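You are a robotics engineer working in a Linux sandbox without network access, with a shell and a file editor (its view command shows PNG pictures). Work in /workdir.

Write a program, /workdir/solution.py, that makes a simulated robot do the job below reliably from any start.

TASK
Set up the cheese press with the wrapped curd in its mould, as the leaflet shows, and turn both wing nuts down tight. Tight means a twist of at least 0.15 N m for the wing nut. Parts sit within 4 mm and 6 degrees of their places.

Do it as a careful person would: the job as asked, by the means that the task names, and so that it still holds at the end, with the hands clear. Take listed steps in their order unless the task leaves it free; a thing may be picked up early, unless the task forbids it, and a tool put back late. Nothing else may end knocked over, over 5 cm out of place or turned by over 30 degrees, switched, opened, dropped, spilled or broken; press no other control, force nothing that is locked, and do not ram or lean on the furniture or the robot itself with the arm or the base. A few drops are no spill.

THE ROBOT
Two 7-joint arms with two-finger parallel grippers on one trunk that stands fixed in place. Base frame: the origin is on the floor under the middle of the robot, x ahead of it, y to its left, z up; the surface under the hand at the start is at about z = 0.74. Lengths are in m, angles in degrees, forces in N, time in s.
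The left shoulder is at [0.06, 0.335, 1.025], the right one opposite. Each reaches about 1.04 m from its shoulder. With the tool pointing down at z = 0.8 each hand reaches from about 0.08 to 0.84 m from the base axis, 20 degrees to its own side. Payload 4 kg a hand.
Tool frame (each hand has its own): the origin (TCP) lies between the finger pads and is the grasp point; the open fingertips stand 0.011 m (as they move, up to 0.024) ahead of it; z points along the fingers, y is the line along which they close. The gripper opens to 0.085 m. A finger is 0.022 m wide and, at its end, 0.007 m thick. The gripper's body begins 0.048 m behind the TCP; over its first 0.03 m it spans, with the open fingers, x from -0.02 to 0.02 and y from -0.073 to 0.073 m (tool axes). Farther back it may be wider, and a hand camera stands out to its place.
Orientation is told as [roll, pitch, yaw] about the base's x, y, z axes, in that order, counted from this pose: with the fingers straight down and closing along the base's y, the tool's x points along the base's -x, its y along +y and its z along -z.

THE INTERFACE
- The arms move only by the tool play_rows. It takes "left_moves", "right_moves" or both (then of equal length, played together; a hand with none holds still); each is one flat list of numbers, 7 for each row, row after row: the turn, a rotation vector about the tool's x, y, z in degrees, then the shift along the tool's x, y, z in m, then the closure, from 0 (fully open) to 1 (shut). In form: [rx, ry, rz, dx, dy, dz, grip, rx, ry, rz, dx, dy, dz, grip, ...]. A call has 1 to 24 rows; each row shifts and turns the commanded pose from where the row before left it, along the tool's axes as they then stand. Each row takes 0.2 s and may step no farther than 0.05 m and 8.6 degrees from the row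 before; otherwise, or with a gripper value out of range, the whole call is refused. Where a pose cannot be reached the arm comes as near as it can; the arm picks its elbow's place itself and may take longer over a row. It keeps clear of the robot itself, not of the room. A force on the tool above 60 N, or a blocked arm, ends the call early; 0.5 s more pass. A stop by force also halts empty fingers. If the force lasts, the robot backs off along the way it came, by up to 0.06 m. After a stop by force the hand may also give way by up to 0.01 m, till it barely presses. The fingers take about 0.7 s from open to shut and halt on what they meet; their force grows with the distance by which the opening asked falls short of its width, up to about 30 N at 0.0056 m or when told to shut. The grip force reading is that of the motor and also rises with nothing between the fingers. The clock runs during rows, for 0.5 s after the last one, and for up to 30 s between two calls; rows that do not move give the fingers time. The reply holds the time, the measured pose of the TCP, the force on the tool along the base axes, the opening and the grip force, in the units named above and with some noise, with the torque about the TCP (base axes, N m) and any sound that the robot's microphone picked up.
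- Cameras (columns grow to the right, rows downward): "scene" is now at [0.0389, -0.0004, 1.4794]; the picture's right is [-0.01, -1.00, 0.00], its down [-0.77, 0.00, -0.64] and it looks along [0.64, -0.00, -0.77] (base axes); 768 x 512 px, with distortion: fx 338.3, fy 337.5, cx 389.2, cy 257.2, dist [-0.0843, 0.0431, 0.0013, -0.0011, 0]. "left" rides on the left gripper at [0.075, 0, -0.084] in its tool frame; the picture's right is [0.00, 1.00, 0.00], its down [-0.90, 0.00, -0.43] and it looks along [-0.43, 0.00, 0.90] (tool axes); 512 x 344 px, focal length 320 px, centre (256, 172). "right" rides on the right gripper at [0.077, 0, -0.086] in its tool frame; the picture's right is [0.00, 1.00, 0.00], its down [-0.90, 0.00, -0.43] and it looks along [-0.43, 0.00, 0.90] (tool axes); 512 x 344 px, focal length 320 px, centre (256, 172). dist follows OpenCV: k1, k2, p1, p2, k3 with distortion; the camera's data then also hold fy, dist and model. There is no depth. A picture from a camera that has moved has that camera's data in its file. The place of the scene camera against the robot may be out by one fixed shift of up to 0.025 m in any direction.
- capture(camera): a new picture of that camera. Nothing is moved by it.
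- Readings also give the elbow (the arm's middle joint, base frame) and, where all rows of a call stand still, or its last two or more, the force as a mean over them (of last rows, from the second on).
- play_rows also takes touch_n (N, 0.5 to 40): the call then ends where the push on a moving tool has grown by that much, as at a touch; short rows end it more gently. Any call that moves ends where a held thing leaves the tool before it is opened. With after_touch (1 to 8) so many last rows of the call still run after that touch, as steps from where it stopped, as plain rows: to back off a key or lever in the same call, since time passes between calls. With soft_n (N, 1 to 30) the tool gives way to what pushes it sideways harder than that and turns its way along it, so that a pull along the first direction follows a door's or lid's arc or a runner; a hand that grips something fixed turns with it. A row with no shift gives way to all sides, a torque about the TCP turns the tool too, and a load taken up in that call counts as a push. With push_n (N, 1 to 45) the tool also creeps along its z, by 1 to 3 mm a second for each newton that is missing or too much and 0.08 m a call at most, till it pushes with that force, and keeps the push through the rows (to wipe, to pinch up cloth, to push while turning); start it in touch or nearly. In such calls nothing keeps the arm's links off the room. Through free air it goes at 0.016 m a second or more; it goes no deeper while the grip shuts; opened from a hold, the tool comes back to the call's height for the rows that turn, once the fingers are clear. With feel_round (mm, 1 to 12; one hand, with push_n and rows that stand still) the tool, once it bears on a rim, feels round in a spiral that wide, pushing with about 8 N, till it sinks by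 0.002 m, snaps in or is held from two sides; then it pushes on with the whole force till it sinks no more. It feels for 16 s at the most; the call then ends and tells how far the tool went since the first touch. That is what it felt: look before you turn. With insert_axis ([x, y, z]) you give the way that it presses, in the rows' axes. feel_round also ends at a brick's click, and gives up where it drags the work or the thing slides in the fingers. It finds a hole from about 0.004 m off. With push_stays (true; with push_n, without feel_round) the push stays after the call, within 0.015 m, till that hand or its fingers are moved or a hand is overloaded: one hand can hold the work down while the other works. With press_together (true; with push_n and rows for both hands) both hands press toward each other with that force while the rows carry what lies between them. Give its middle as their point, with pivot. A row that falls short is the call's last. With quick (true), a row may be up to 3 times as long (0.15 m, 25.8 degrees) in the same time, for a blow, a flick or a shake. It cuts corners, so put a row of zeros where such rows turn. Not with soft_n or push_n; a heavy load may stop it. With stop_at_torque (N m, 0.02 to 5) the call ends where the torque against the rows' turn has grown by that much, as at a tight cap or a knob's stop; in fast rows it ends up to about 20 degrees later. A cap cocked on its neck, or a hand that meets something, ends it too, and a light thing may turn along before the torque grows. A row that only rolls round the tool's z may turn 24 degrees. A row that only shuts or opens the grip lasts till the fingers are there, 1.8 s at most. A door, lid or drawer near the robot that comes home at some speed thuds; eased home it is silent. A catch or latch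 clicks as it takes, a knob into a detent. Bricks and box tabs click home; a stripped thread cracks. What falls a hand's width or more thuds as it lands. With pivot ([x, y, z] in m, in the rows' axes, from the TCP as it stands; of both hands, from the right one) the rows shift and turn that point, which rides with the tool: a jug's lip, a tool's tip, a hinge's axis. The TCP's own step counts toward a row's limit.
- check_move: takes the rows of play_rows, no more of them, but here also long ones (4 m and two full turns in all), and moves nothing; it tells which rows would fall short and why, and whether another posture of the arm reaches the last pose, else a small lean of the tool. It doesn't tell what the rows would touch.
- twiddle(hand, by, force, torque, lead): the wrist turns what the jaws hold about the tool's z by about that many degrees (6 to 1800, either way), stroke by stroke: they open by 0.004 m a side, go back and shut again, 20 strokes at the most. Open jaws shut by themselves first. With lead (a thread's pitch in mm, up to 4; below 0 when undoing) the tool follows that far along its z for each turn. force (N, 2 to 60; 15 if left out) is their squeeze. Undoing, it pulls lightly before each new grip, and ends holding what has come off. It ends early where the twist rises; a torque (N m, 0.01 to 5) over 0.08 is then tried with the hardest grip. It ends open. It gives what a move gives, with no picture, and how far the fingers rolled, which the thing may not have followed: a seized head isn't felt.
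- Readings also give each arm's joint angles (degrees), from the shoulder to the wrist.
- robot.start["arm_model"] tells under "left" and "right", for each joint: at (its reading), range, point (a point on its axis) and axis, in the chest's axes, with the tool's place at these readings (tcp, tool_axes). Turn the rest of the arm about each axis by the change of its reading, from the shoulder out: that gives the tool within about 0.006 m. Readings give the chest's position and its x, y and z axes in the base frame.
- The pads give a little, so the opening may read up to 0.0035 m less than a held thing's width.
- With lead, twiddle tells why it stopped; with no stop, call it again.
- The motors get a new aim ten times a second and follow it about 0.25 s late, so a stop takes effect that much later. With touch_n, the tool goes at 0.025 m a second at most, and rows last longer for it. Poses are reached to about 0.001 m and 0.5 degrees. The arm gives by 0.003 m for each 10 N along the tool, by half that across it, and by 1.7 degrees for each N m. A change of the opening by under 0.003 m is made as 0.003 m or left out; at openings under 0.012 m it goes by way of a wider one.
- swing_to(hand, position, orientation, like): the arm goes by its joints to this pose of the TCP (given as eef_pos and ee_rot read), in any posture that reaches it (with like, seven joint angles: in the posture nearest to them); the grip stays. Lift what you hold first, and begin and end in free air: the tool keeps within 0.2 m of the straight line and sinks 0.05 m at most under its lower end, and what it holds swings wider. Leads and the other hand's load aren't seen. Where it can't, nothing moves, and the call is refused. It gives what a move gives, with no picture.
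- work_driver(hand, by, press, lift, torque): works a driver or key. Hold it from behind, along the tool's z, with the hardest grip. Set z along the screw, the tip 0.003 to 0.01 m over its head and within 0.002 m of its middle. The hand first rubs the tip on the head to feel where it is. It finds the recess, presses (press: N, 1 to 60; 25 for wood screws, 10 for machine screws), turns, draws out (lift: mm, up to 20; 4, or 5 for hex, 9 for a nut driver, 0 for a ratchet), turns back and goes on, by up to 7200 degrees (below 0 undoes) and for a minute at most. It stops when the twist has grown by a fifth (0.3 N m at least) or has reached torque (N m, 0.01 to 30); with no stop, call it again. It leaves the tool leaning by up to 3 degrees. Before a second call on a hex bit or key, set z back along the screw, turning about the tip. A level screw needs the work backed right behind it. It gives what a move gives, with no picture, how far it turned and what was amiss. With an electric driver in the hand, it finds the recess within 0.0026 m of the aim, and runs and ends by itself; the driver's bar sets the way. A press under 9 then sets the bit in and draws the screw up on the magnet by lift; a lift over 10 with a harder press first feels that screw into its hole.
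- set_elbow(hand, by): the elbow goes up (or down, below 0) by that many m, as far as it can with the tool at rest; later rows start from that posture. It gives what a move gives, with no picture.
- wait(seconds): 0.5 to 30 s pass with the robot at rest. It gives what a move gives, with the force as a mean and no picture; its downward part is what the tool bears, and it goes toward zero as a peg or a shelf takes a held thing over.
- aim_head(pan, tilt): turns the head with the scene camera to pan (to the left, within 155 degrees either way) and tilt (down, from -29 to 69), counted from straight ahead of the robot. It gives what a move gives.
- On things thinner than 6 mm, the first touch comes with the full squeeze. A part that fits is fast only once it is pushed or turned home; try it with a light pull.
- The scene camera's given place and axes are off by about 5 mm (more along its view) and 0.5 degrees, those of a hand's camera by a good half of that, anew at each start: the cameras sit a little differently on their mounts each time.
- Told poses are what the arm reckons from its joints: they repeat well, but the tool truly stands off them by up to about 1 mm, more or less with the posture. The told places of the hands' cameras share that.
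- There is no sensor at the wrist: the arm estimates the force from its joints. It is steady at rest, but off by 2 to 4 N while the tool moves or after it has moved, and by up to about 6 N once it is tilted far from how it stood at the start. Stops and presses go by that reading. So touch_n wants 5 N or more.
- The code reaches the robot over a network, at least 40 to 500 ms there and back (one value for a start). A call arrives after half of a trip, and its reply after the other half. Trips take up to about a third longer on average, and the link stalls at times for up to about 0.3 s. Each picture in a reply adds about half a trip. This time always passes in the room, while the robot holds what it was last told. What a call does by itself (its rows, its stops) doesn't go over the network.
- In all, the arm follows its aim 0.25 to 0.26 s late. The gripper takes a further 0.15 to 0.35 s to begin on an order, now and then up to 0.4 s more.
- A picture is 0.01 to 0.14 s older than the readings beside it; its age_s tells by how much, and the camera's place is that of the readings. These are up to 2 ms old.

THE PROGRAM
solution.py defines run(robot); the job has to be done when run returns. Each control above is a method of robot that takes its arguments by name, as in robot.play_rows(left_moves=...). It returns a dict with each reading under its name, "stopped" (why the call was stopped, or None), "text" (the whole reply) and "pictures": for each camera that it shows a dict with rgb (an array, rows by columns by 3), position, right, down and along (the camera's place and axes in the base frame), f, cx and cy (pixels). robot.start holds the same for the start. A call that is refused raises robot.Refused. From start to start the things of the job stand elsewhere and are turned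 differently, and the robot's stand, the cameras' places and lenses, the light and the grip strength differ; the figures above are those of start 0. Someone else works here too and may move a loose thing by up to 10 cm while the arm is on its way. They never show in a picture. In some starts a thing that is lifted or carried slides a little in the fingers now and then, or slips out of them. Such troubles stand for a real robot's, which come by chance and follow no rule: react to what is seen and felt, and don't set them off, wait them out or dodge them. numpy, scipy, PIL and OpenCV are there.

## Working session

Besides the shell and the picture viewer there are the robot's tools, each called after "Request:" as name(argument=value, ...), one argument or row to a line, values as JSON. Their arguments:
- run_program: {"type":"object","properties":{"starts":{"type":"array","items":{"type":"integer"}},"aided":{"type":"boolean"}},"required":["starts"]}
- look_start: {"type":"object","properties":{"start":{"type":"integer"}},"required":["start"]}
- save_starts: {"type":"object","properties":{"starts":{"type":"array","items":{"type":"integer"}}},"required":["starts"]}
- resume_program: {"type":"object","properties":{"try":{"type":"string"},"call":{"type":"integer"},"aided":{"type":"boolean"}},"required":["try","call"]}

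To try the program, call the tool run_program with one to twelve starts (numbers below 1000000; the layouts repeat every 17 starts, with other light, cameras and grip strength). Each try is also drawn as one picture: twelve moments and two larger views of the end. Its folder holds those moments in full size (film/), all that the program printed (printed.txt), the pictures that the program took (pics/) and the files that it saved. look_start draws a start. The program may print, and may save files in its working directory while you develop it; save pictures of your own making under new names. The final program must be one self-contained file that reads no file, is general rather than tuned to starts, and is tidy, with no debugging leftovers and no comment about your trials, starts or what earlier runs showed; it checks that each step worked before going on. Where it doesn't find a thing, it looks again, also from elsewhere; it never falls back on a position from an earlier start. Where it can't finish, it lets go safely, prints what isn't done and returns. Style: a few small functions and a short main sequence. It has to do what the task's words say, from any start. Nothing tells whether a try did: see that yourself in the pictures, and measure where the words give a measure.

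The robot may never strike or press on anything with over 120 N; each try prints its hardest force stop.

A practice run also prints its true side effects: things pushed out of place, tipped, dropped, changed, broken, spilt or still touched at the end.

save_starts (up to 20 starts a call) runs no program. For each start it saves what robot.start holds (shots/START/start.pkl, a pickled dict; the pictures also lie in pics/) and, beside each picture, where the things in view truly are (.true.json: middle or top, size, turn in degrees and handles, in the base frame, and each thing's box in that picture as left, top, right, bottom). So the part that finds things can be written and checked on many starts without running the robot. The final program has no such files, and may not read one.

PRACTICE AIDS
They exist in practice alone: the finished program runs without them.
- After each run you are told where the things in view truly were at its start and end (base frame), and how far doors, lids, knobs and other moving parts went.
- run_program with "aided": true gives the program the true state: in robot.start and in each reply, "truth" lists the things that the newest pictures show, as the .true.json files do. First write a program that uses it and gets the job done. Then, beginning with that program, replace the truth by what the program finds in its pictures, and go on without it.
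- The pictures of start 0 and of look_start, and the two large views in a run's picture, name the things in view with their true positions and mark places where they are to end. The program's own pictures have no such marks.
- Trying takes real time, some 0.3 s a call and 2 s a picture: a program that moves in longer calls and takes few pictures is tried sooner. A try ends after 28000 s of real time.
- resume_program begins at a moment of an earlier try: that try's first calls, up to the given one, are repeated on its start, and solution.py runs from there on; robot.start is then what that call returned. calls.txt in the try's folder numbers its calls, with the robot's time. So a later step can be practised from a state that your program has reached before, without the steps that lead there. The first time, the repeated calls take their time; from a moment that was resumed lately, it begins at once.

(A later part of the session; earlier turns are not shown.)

Request:
run_program(
  starts=[137,138,139,140,141,142,143,144,145,146,147,148],
  aided=false,
)

```text
start 137: the program ran to its end; ended at 2295 s after 1548 calls; force stops 0; side effects: none; picture: runs/043_start137/film.png
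truly, at the start (base frame, m): cheese press base middle [0.645, 0.103, 0.831], turned -89.0 degrees; drip dish middle [0.707, 0.36, 0.758], turned 73.0 degrees; cheese mould middle [0.661, -0.08, 0.782], turned 62.0 degrees; wrapped curd middle [0.719, -0.182, 0.769], turned -88.0 degrees; wooden follower middle [0.517, 0.371, 0.769], turned 6.0 degrees; push block middle [0.495, 0.275, 0.766], turned -171.0 degrees; pressing bar middle [0.53, 0.101, 0.768], turned -89.0 degrees; wing nut middle [0.433, -0.168, 0.749], turned 176.0 degrees; wing nut middle [0.53, -0.18, 0.758], turned 48.0 degrees; cheese press parts board middle [0.615, 0.102, 0.749], turned -89.0 degrees; teal t-shirt middle [0.609, -0.489, 0.775], its own corners (two of the hem, then the upper outer ends) [[0.633, -0.549, 0.741], [0.586, -0.499, 0.741], [0.619, -0.383, 0.741], [0.648, -0.465, 0.741]], the middle of its top edge [0.63, -0.473, 0.817], 17% lying open; cheese press leaflet middle [0.887, -0.03, 0.873], turned -96.0 degrees
truly, at the end (base frame, m): cheese press base middle [0.348, 0.036, 0.822], turned 96.0 degrees; drip dish middle [0.348, 0.035, 0.775], turned -114.0 degrees; cheese mould middle [0.348, 0.035, 0.803], turned -107.0 degrees; wooden follower middle [0.348, 0.035, 0.836], turned -109.0 degrees; push block middle [0.348, 0.035, 0.847], turned -166.0 degrees; pressing bar middle [0.347, 0.037, 0.873], turned -84.0 degrees; wing nut middle [0.339, 0.113, 0.893], turned -33.0 degrees; wing nut middle [0.356, -0.042, 0.894], turned -14.0 degrees; teal t-shirt middle [0.609, -0.489, 0.775], its own corners (two of the hem, then the upper outer ends) [[0.633, -0.549, 0.741], [0.586, -0.499, 0.741], [0.619, -0.383, 0.741], [0.648, -0.465, 0.741]], the middle of its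 top edge [0.63, -0.473, 0.817], 17% lying open; cheese press parts board middle [0.615, 0.102, 0.749], turned -89.0 degrees
Mishap: stopped in row 6 (right hand): the held thing left the tool; the commanded pose is now the measured one
Mishap: stopped in row 10 (right hand): the held thing left the tool; the commanded pose is now the measured one
The press is set up and both nuts are tight.

start 138: the program ran to its end; ended at 1566 s after 1226 calls; force stops 0; side effects: none; picture: runs/043_start138/film.png
truly, at the start (base frame, m): cheese press base middle [0.7, -0.001, 0.831], turned 96.0 degrees; drip dish middle [0.691, 0.235, 0.758], turned -35.0 degrees; cheese mould middle [0.712, -0.191, 0.782], turned 142.0 degrees; wrapped curd middle [0.654, -0.277, 0.769], turned -110.0 degrees; wooden follower middle [0.545, 0.323, 0.766], turned 73.0 degrees; push block middle [0.536, 0.155, 0.766], turned -16.0 degrees; pressing bar middle [0.525, 0.002, 0.768], turned -93.0 degrees; wing nut middle [0.423, -0.046, 0.749], turned 107.0 degrees; wing nut middle [0.496, -0.279, 0.758], turned 92.0 degrees; cheese press parts board middle [0.61, -0.003, 0.749], turned -93.0 degrees
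truly, at the end (base frame, m): cheese press base middle [0.355, 0.148, 0.822], turned 88.0 degrees; drip dish middle [0.355, 0.149, 0.775], turned -144.0 degrees; cheese mould middle [0.355, 0.149, 0.803], turned 125.0 degrees; wooden follower middle [0.355, 0.148, 0.836], turned 57.0 degrees; push block middle [0.354, 0.148, 0.847], turned 131.0 degrees; pressing bar middle [0.355, 0.147, 0.873], turned -93.0 degrees; wing nut middle [0.352, 0.07, 0.893], turned 56.0 degrees; wing nut middle [0.358, 0.226, 0.894], turned 127.0 degrees; teal t-shirt middle [0.609, -0.539, 0.775], its own corners (two of the hem, then the upper outer ends) [[0.633, -0.599, 0.741], [0.586, -0.548, 0.741], [0.62, -0.433, 0.741], [0.648, -0.514, 0.741]], the middle of its top edge [0.63, -0.523, 0.817], 17% lying open
The press is set up and both nuts are tight.

start 139: the program ran to its end; ended at 1916 s after 1420 calls; force stops 0; side effects: none; picture: runs/043_start139/film.png
truly, at the start (base frame, m): cheese press base middle [0.63, 0.004, 0.831], turned -90.0 degrees; drip dish middle [0.702, 0.243, 0.758], turned 104.0 degrees; cheese mould middle [0.698, -0.174, 0.782], turned -170.0 degrees; wrapped curd middle [0.671, -0.301, 0.769], turned 43.0 degrees; wooden follower middle [0.504, 0.324, 0.766], turned 69.0 degrees; push block middle [0.492, 0.158, 0.766], turned -14.0 degrees; pressing bar middle [0.515, 0.004, 0.768], turned -90.0 degrees; wing nut middle [0.452, -0.103, 0.751], turned 74.0 degrees; wing nut middle [0.562, -0.27, 0.758], turned -80.0 degrees; cheese press parts board middle [0.6, 0.004, 0.749], turned -90.0 degrees; teal t-shirt middle [0.609, -0.539, 0.775], its own corners (two of the hem, then the upper outer ends) [[0.633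, -0.599, 0.741], [0.586, -0.548, 0.741], [0.62, -0.433, 0.741], [0.648, -0.514, 0.741]], the middle of its top edge [0.63, -0.523, 0.817], 17% lying open
truly, at the end (base frame, m): cheese press base middle [0.304, 0.019, 0.822], turned 90.0 degrees; drip dish middle [0.303, 0.019, 0.775], turned 136.0 degrees; cheese mould middle [0.303, 0.019, 0.803], turned -4.0 degrees; wooden follower middle [0.303, 0.019, 0.836], turned 145.0 degrees; push block middle [0.303, 0.02, 0.847], turned -16.0 degrees; pressing bar middle [0.304, 0.018, 0.873], turned -91.0 degrees; wing nut middle [0.304, -0.059, 0.894], turned -72.0 degrees; wing nut middle [0.305, 0.097, 0.893], turned 127.0 degrees; teal t-shirt middle [0.609, -0.539, 0.775], its own corners (two of the hem, then the upper outer ends) [[0.633, -0.599, 0.741], [0.586, -0.548, 0.741], [0.62, -0.433, 0.741], [0.648, -0.514, 0.741]], the middle of its top edge [0.63, -0.523, 0.817], 17% lying open
Mishap: the dish is no longer where it was
The press is set up and both nuts are tight.

start 140: the program ran to its end; ended at 2014 s after 1580 calls; force stops 0; side effects: none; picture: runs/043_start140/film.png
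truly, at the start (base frame, m): cheese press base middle [0.687, -0.097, 0.831], turned -88.0 degrees; drip dish middle [0.661, 0.198, 0.758], turned 54.0 degrees; cheese mould middle [0.724, -0.285, 0.782], turned -165.0 degrees; wrapped curd middle [0.544, -0.393, 0.769], turned -2.0 degrees; wooden follower middle [0.534, 0.144, 0.769], turned 169.0 degrees; push block middle [0.533, 0.057, 0.766], turned 63.0 degrees; pressing bar middle [0.572, -0.1, 0.768], turned -88.0 degrees; wing nut middle [0.478, -0.162, 0.749], turned 175.0 degrees; wing nut middle [0.755, -0.377, 0.758], turned -70.0 degrees; cheese press parts board middle [0.657, -0.097, 0.749], turned -88.0 degrees
truly, at the end (base frame, m): cheese press base middle [0.394, 0.034, 0.822], turned -91.0 degrees; drip dish middle [0.393, 0.034, 0.775], turned 26.0 degrees; cheese mould middle [0.393, 0.034, 0.803], turned -107.0 degrees; wooden follower middle [0.392, 0.034, 0.836], turned 130.0 degrees; push block middle [0.393, 0.033, 0.847], turned -140.0 degrees; pressing bar middle [0.393, 0.034, 0.873], turned -91.0 degrees; wing nut middle [0.395, 0.112, 0.894], turned 3.0 degrees; wing nut middle [0.392, -0.044, 0.893], turned -95.0 degrees; teal t-shirt middle [0.658, -0.639, 0.775], its own corners (two of the hem, then the upper outer ends) [[0.683, -0.699, 0.741], [0.636, -0.649, 0.741], [0.669, -0.533, 0.741], [0.698, -0.615, 0.741]], the middle of its top edge [0.68, -0.623, 0.817], 17% lying open; cheese press parts board middle [0.657, -0.097, 0.749], turned -88.0 degrees
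Mishap: stopped in row 9 (right hand): the held thing left the tool; the commanded pose is now the measured one
Mishap: stopped in row 2 (right hand): the held thing left the tool; the commanded pose is now the measured one
The press is set up and both nuts are tight.

start 141: the program ran to its end; ended at 1823 s after 1263 calls; force stops 0; side effects: none; picture: runs/043_start141/film.png
truly, at the start (base frame, m): cheese press base middle [0.634, -0.074, 0.831], turned -91.0 degrees; drip dish middle [0.704, 0.194, 0.758], turned -22.0 degrees; cheese mould middle [0.693, -0.287, 0.782], turned 161.0 degrees; wrapped curd middle [0.596, -0.272, 0.769], turned -106.0 degrees; wooden follower middle [0.527, 0.173, 0.769], turned -71.0 degrees; push block middle [0.485, 0.075, 0.766], turned 25.0 degrees; pressing bar middle [0.519, -0.073, 0.768], turned -91.0 degrees; wing nut middle [0.486, -0.234, 0.758], turned 39.0 degrees; wing nut middle [0.463, -0.324, 0.749], turned 116.0 degrees; cheese press parts board middle [0.604, -0.074, 0.749], turned -91.0 degrees
truly, at the end (base frame, m): cheese press base middle [0.352, 0.025, 0.822], turned -94.0 degrees; drip dish middle [0.352, 0.025, 0.775], turned 170.0 degrees; cheese mould middle [0.352, 0.026, 0.803], turned 82.0 degrees; wooden follower middle [0.353, 0.026, 0.836], turned -75.0 degrees; push block middle [0.352, 0.026, 0.847], turned -129.0 degrees; pressing bar middle [0.352, 0.025, 0.873], turned -95.0 degrees; wing nut middle [0.346, -0.053, 0.893], turned 42.0 degrees; wing nut middle [0.358, 0.103, 0.894], turned 176.0 degrees; teal t-shirt middle [0.608, -0.639, 0.775], its own corners (two of the hem, then the upper outer ends) [[0.633, -0.699, 0.741], [0.586, -0.649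, 0.741], [0.619, -0.533, 0.741], [0.648, -0.615, 0.741]], the middle of its top edge [0.63, -0.623, 0.817], 17% lying open; cheese press parts board middle [0.605, -0.074, 0.749], turned -90.0 degrees
The press is set up and both nuts are tight.

start 142: the program ran to its end; ended at 1520 s after 1192 calls; force stops 0; side effects: none; picture: runs/043_start142/film.png
truly, at the start (base frame, m): cheese press base middle [0.628, 0.028, 0.831], turned -90.0 degrees; drip dish middle [0.664, 0.292, 0.758], turned -72.0 degrees; cheese mould middle [0.727, -0.188, 0.782], turned -166.0 degrees; wrapped curd middle [0.631, -0.251, 0.769], turned -4.0 degrees; wooden follower middle [0.486, 0.312, 0.769], turned 163.0 degrees; push block middle [0.477, 0.211, 0.766], turned 139.0 degrees; pressing bar middle [0.513, 0.027, 0.768], turned -90.0 degrees; wing nut middle [0.56, -0.131, 0.758], turned 22.0 degrees; wing nut middle [0.553, -0.266, 0.758], turned -121.0 degrees; cheese press parts board middle [0.598, 0.027, 0.749], turned -90.0 degrees; cheese press leaflet middle [0.897, 0.004, 0.873], turned -93.0 degrees
truly, at the end (base frame, m): cheese press base middle [0.332, 0.024, 0.822], turned 93.0 degrees; drip dish middle [0.333, 0.024, 0.775], turned -9.0 degrees; cheese mould middle [0.333, 0.024, 0.803], turned 17.0 degrees; wooden follower middle [0.332, 0.024, 0.836], turned 32.0 degrees; push block middle [0.332, 0.024, 0.847], turned 67.0 degrees; pressing bar middle [0.332, 0.025, 0.873], turned -87.0 degrees; wing nut middle [0.337, -0.054, 0.894], turned -111.0 degrees; wing nut middle [0.327, 0.102, 0.893], turned 9.0 degrees; teal t-shirt middle [0.608, -0.539, 0.775], its own corners (two of the hem, then the upper outer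 ends) [[0.633, -0.599, 0.741], [0.586, -0.549, 0.741], [0.619, -0.433, 0.741], [0.648, -0.515, 0.741]], the middle of its top edge [0.63, -0.523, 0.817], 17% lying open
The press is set up and both nuts are tight.

start 143: the program ran to its end; ended at 2454 s after 1490 calls; force stops 0; side effects: none; picture: runs/043_start143/film.png
truly, at the start (base frame, m): cheese press base middle [0.656, -0.022, 0.83], turned 172.0 degrees; drip dish middle [0.65, 0.233, 0.758], turned -94.0 degrees; cheese mould middle [0.662, 0.099, 0.782], turned 98.0 degrees; wrapped curd middle [0.653, -0.294, 0.769], turned -27.0 degrees; wooden follower middle [0.543, 0.275, 0.769], turned -94.0 degrees; push block middle [0.472, 0.275, 0.763], turned 104.0 degrees; pressing bar middle [0.509, 0.017, 0.768], turned -94.0 degrees; wing nut middle [0.47, -0.116, 0.758], turned -81.0 degrees; wing nut middle [0.494, -0.289, 0.758], turned -120.0 degrees; cheese press parts board middle [0.594, 0.011, 0.749], turned -94.0 degrees; cheese press leaflet middle [0.901, -0.053, 0.873], turned -94.0 degrees
truly, at the end (base frame, m): cheese press base middle [0.31, 0.031, 0.822], turned 79.0 degrees; drip dish middle [0.311, 0.031, 0.775], turned 118.0 degrees; cheese mould middle [0.311, 0.031, 0.803], turned -170.0 degrees; wooden follower middle [0.312, 0.03, 0.836], turned 30.0 degrees; push block middle [0.312, 0.03, 0.847], turned 167.0 degrees; pressing bar middle [0.311, 0.031, 0.873], turned -102.0 degrees; wing nut middle [0.326, 0.107, 0.894], turned 42.0 degrees; wing nut middle [0.295, -0.046, 0.893], turned 98.0 degrees; teal t-shirt middle [0.608, -0.539, 0.775], its own corners (two of the hem, then the upper outer ends) [[0.633, -0.599, 0.741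], [0.586, -0.549, 0.741], [0.619, -0.433, 0.741], [0.648, -0.515, 0.741]], the middle of its top edge [0.63, -0.523, 0.817], 17% lying open
Mishap: stopped in row 2 (right hand): the held thing left the tool; the commanded pose is now the measured one
Mishap: stopped in row 4 (left hand): the held thing left the tool; the commanded pose is now the measured one
The press is set up and both nuts are tight.

start 144: the program ran to its end; ended at 3020 s after 1825 calls; force stops 0; side effects: none; picture: runs/043_start144/film.png
truly, at the start (base frame, m): cheese press base middle [0.652, 0.064, 0.831], turned 83.0 degrees; drip dish middle [0.636, 0.278, 0.758], turned -168.0 degrees; cheese mould middle [0.735, -0.164, 0.782], turned -72.0 degrees; wrapped curd middle [0.492, -0.243, 0.769], turned -179.0 degrees; wooden follower middle [0.48, 0.313, 0.769], turned -155.0 degrees; push block middle [0.506, 0.222, 0.766], turned -26.0 degrees; pressing bar middle [0.512, 0.008, 0.768], turned -86.0 degrees; wing nut middle [0.463, -0.086, 0.75], turned -58.0 degrees; wing nut middle [0.731, -0.267, 0.758], turned -145.0 degrees; cheese press parts board middle [0.597, 0.014, 0.749], turned -86.0 degrees; teal t-shirt middle [0.609, -0.539, 0.775], its own corners (two of the hem, then the upper outer ends) [[0.633, -0.599, 0.741], [0.586, -0.548, 0.741], [0.62, -0.433, 0.741], [0.648, -0.514, 0.741]], the middle of its top edge [0.63, -0.523, 0.817], 17% lying open
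truly, at the end (base frame, m): cheese press base middle [0.323, 0.072, 0.822], turned -80.0 degrees; drip dish middle [0.323, 0.072, 0.775], turned -143.0 degrees; cheese mould middle [0.323, 0.072, 0.803], turned 118.0 degrees; wooden follower middle [0.323, 0.071, 0.836], turned -130.0 degrees; push block middle [0.323, 0.07, 0.847], turned -133.0 degrees; pressing bar middle [0.323, 0.072, 0.873], turned -80.0 degrees; wing nut middle [0.337, -0.004, 0.894], turned -137.0 degrees; wing nut middle [0.31, 0.149, 0.893], turned -19.0 degrees; teal t-shirt middle [0.609, -0.539, 0.775], its own corners (two of the hem, then the upper outer ends) [[0.633, -0.599, 0.741], [0.586, -0.548, 0.741], [0.62, -0.433, 0.741], [0.648, -0.514, 0.741]], the middle of its top edge [0.63, -0.523, 0.817], 17% lying open
Mishap: stopped in row 2 (left hand): the held thing left the tool; the commanded pose is now the measured one
Mishap: stopped in row 6 (right hand): the held thing left the tool; the commanded pose is now the measured one
Mishap: stopped in row 3 (right hand): the held thing left the tool; the commanded pose is now the measured one
Mishap: stopped in row 6 (right hand): the held thing left the tool; the commanded pose is now the measured one
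The press is set up and both nuts are tight.

start 145: the program ran to its end; ended at 1708 s after 1289 calls; force stops 0; side effects: none; picture: runs/043_start145/film.png
truly, at the start (base frame, m): cheese press base middle [0.635, -0.04, 0.831], turned -90.0 degrees; drip dish middle [0.65, 0.245, 0.758], turned 127.0 degrees; cheese mould middle [0.653, -0.202, 0.782], turned -176.0 degrees; wrapped curd middle [0.677, -0.344, 0.769], turned -25.0 degrees; wooden follower middle [0.529, 0.12, 0.769], turned 169.0 degrees; push block middle [0.466, 0.257, 0.764], turned -6.0 degrees; pressing bar middle [0.52, -0.04, 0.768], turned -90.0 degrees; wing nut middle [0.456, -0.072, 0.749], turned 174.0 degrees; wing nut middle [0.583, -0.248, 0.758], turned 169.0 degrees; cheese press parts board middle [0.605, -0.04, 0.749], turned -90.0 degrees
truly, at the end (base frame, m): cheese press base middle [0.33, 0.038, 0.822], turned -91.0 degrees; drip dish middle [0.331, 0.039, 0.775], turned 126.0 degrees; cheese mould middle [0.33, 0.039, 0.803], turned -42.0 degrees; wooden follower middle [0.331, 0.038, 0.836], turned -132.0 degrees; push block middle [0.331, 0.038, 0.847], turned -80.0 degrees; pressing bar middle [0.331, 0.038, 0.873], turned -90.0 degrees; wing nut middle [0.331, 0.116, 0.894], turned 109.0 degrees; wing nut middle [0.329, -0.04, 0.893], turned 81.0 degrees; teal t-shirt middle [0.608, -0.589, 0.775], its own corners (two of the hem, then the upper outer ends) [[0.633, -0.649, 0.741], [0.586, -0.599, 0.741], [0.619, -0.483, 0.741], [0.648, -0.565, 0.741]], the middle of its top edge [0.63, -0.573, 0.817], 17% lying open
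The press is set up and both nuts are tight.

start 146: the program ran to its end; ended at 2071 s after 1582 calls; force stops 0; side effects: none; picture: runs/043_start146/film.png
truly, at the start (base frame, m): cheese press base middle [0.633, 0.022, 0.831], turned 88.0 degrees; drip dish middle [0.674, 0.232, 0.758], turned 14.0 degrees; cheese mould middle [0.747, -0.18, 0.78], turned 160.0 degrees; wrapped curd middle [0.586, -0.201, 0.769], turned -134.0 degrees; wooden follower middle [0.518, 0.274, 0.769], turned -118.0 degrees; push block middle [0.509, 0.152, 0.766], turned 5.0 degrees; pressing bar middle [0.521, 0.006, 0.768], turned -91.0 degrees; wing nut middle [0.453, -0.074, 0.749], turned 35.0 degrees; wing nut middle [0.481, -0.281, 0.758], turned 122.0 degrees; cheese press parts board middle [0.606, 0.006, 0.749], turned -91.0 degrees
truly, at the end (base frame, m): cheese press base middle [0.334, 0.107, 0.822], turned -82.0 degrees; drip dish middle [0.334, 0.107, 0.775], turned -86.0 degrees; cheese mould middle [0.334, 0.106, 0.803], turned 0.0 degrees; wooden follower middle [0.334, 0.106, 0.836], turned 145.0 degrees; push block middle [0.334, 0.106, 0.847], turned -34.0 degrees; pressing bar middle [0.334, 0.107, 0.873], turned -82.0 degrees; wing nut middle [0.323, 0.184, 0.893], turned -178.0 degrees; wing nut middle [0.344, 0.03, 0.894], turned -34.0 degrees; teal t-shirt middle [0.608, -0.539, 0.775], its own corners (two of the hem, then the upper outer ends) [[0.633, -0.599, 0.741], [0.586, -0.549, 0.741], [0.619, -0.433, 0.741], [0.648, -0.515, 0.741]], the middle of its top edge [0.63, -0.523, 0.817], 17% lying open
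Mishap: stopped in row 19 (right hand): the held thing left the tool; the commanded pose is now the measured one
Mishap: stopped in row 4 (right hand): the held thing left the tool; the commanded pose is now the measured one
The press is set up and both nuts are tight.

start 147: the program ran to its end; ended at 1764 s after 1252 calls; force stops 0; side effects: none; picture: runs/043_start147/film.png
truly, at the start (base frame, m): cheese press base middle [0.685, -0.04, 0.831], turned -90.0 degrees; drip dish middle [0.731, 0.231, 0.758], turned -46.0 degrees; cheese mould middle [0.798, -0.22, 0.78], turned 43.0 degrees; wrapped curd middle [0.533, -0.308, 0.769], turned -166.0 degrees; wooden follower middle [0.557, 0.246, 0.769], turned 9.0 degrees; push block middle [0.54, 0.13, 0.766], turned -111.0 degrees; pressing bar middle [0.57, -0.04, 0.768], turned -90.0 degrees; wing nut middle [0.532, -0.206, 0.758], turned 170.0 degrees; wing nut middle [0.641, -0.193, 0.758], turned -113.0 degrees; cheese press parts board middle [0.655, -0.04, 0.749], turned -90.0 degrees
truly, at the end (base frame, m): cheese press base middle [0.404, 0.038, 0.822], turned -97.0 degrees; drip dish middle [0.404, 0.038, 0.775], turned -143.0 degrees; cheese mould middle [0.403, 0.038, 0.803], turned 51.0 degrees; wooden follower middle [0.404, 0.038, 0.836], turned 167.0 degrees; push block middle [0.404, 0.037, 0.847], turned -132.0 degrees; pressing bar middle [0.404, 0.038, 0.873], turned -97.0 degrees; wing nut middle [0.413, 0.115, 0.894], turned 13.0 degrees; wing nut middle [0.395, -0.04, 0.893], turned -2.0 degrees; teal t-shirt middle [0.658, -0.589, 0.775], its own corners (two of the hem, then the upper outer ends) [[0.683, -0.649, 0.741], [0.636, -0.599,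 0.741], [0.669, -0.483, 0.741], [0.698, -0.565, 0.741]], the middle of its top edge [0.68, -0.573, 0.817], 17% lying open
The press is set up and both nuts are tight.

start 148: the program ran to its end; ended at 1932 s after 1558 calls; force stops 0; side effects: none; picture: runs/043_start148/film.png
truly, at the start (base frame, m): cheese press base middle [0.683, 0.055, 0.831], turned 98.0 degrees; drip dish middle [0.662, 0.278, 0.758], turned -99.0 degrees; cheese mould middle [0.694, -0.183, 0.782], turned -96.0 degrees; wrapped curd middle [0.636, -0.35, 0.766], turned -82.0 degrees; wooden follower middle [0.472, 0.235, 0.766], turned -53.0 degrees; push block middle [0.533, 0.114, 0.766], turned 32.0 degrees; pressing bar middle [0.525, -0.025, 0.768], turned -91.0 degrees; wing nut middle [0.424, -0.182, 0.749], turned -135.0 degrees; wing nut middle [0.531, -0.318, 0.758], turned -56.0 degrees; cheese press parts board middle [0.61, -0.026, 0.749], turned -91.0 degrees; teal t-shirt middle [0.609, -0.589, 0.775], its own corners (two of the hem, then the upper outer ends) [[0.633, -0.649, 0.741], [0.586, -0.598, 0.741], [0.62, -0.483, 0.741], [0.648, -0.564, 0.741]], the middle of its top edge [0.63, -0.573, 0.817], 17% lying open
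truly, at the end (base frame, m): cheese press base middle [0.365, 0.038, 0.822], turned -92.0 degrees; drip dish middle [0.365, 0.038, 0.775], turned 156.0 degrees; cheese mould middle [0.365, 0.037, 0.803], turned 156.0 degrees; wooden follower middle [0.365, 0.037, 0.836], turned -8.0 degrees; push block middle [0.365, 0.037, 0.847], turned -30.0 degrees; pressing bar middle [0.365, 0.039, 0.873], turned -92.0 degrees; wing nut middle [0.368, 0.116, 0.893], turned -175.0 degrees; wing nut middle [0.363, -0.04, 0.894], turned 96.0 degrees; teal t-shirt middle [0.609, -0.589, 0.775], its own corners (two of the hem, then the upper outer ends) [[0.633, -0.649, 0.741], [0.586, -0.598, 0.741], [0.62, -0.483, 0.741], [0.648, -0.564, 0.741]], the middle of its top edge [0.63, -0.573, 0.817], 17% lying open
Mishap: stopped in row 5 (left hand): the held thing left the tool; the commanded pose is now the measured one
Mishap: stopped in row 5 (left hand): the held thing left the tool; the commanded pose is now the measured one
The press is set up and both nuts are tight.
```

```bash
cd /workdir; cmp solution.py final_043.py && cmp solution.py runs/043_start148/solution.py && echo same; python - <<'E'
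import cv2, glob, os, numpy as np
ims=[]
for s in range(137,149):
    fs=sorted(glob.glob(f'runs/043_start{s}/pics/*.png'), key=lambda f:int(os.path.basename(f).split('_')[0]))
    im=cv2.resize(cv2.imread(fs[-3]),(448,301),interpolation=cv2.INTER_AREA); cv2.putText(im,str(s),(4,20),0,0.7,(255,255,255),2); ims.append(im)
cv2.imwrite('pics/ends_043.png',np.vstack([np.hstack(ims[i:i+3]) for i in range(0,12,3)]))
E
grep -c "left the tool\|slipped" runs/043_start*/printed.txt; tail -1 runs/043_start144/calls.txt; grep -n "#" solution.py | grep -v -- "-----" | cut -c1-150
```

```text
same
runs/043_start137/printed.txt:2
runs/043_start138/printed.txt:0
runs/043_start139/printed.txt:0
runs/043_start140/printed.txt:2
runs/043_start141/printed.txt:0
runs/043_start142/printed.txt:0
runs/043_start143/printed.txt:2
runs/043_start144/printed.txt:4
runs/043_start145/printed.txt:0
runs/043_start146/printed.txt:2
runs/043_start147/printed.txt:0
runs/043_start148/printed.txt:2
1825 3020.1 s play_rows
297:# Log red / green and log green / blue against the table's wood, and their spreads.
306:# The least share of its edges that has to be borne out for a part to count as seen.
310:# The tilts at which a loose part can come to rest, the likeliest first.
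314:# The height of a part's foot over the base's: seated, where it is let go, and where it begins to enter its place.
338:# The first grip puts a part in its place; any of them will do to shift it or stand it up.
829:# Where the hand must not go, from the board, and how far that may lie back: the leaflet behind the board,
830:# other things beyond its right end and the wall beyond its left.
877:    # Moving about
916:    # Looking
```

View /workdir/pics/ends_043.png

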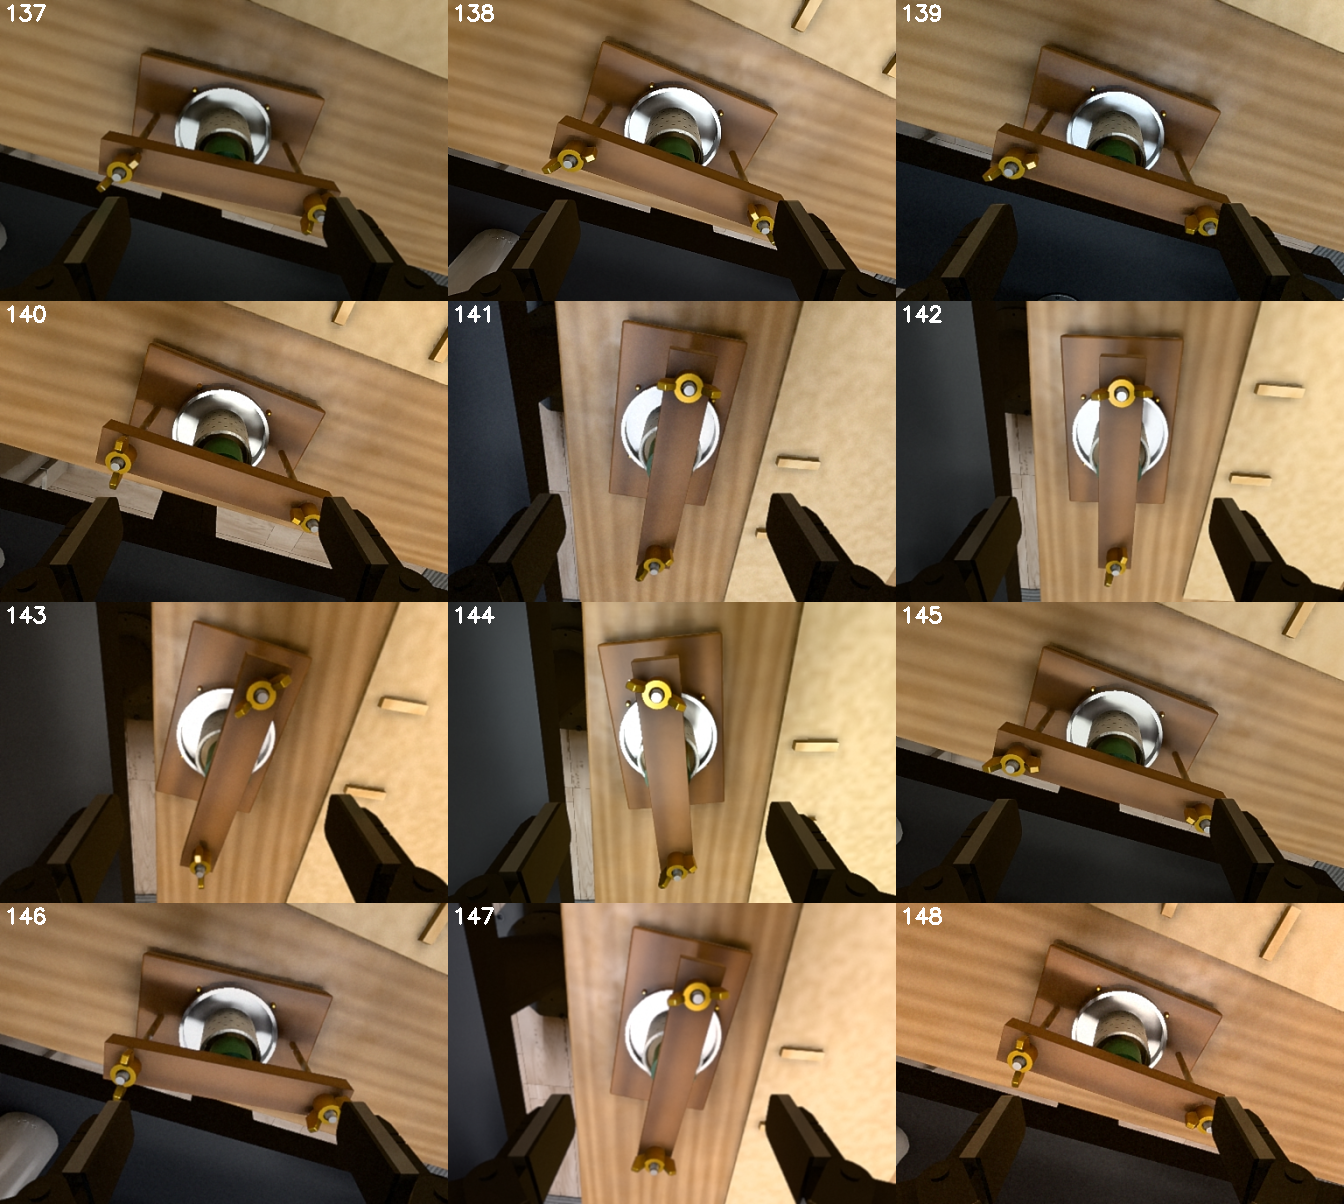

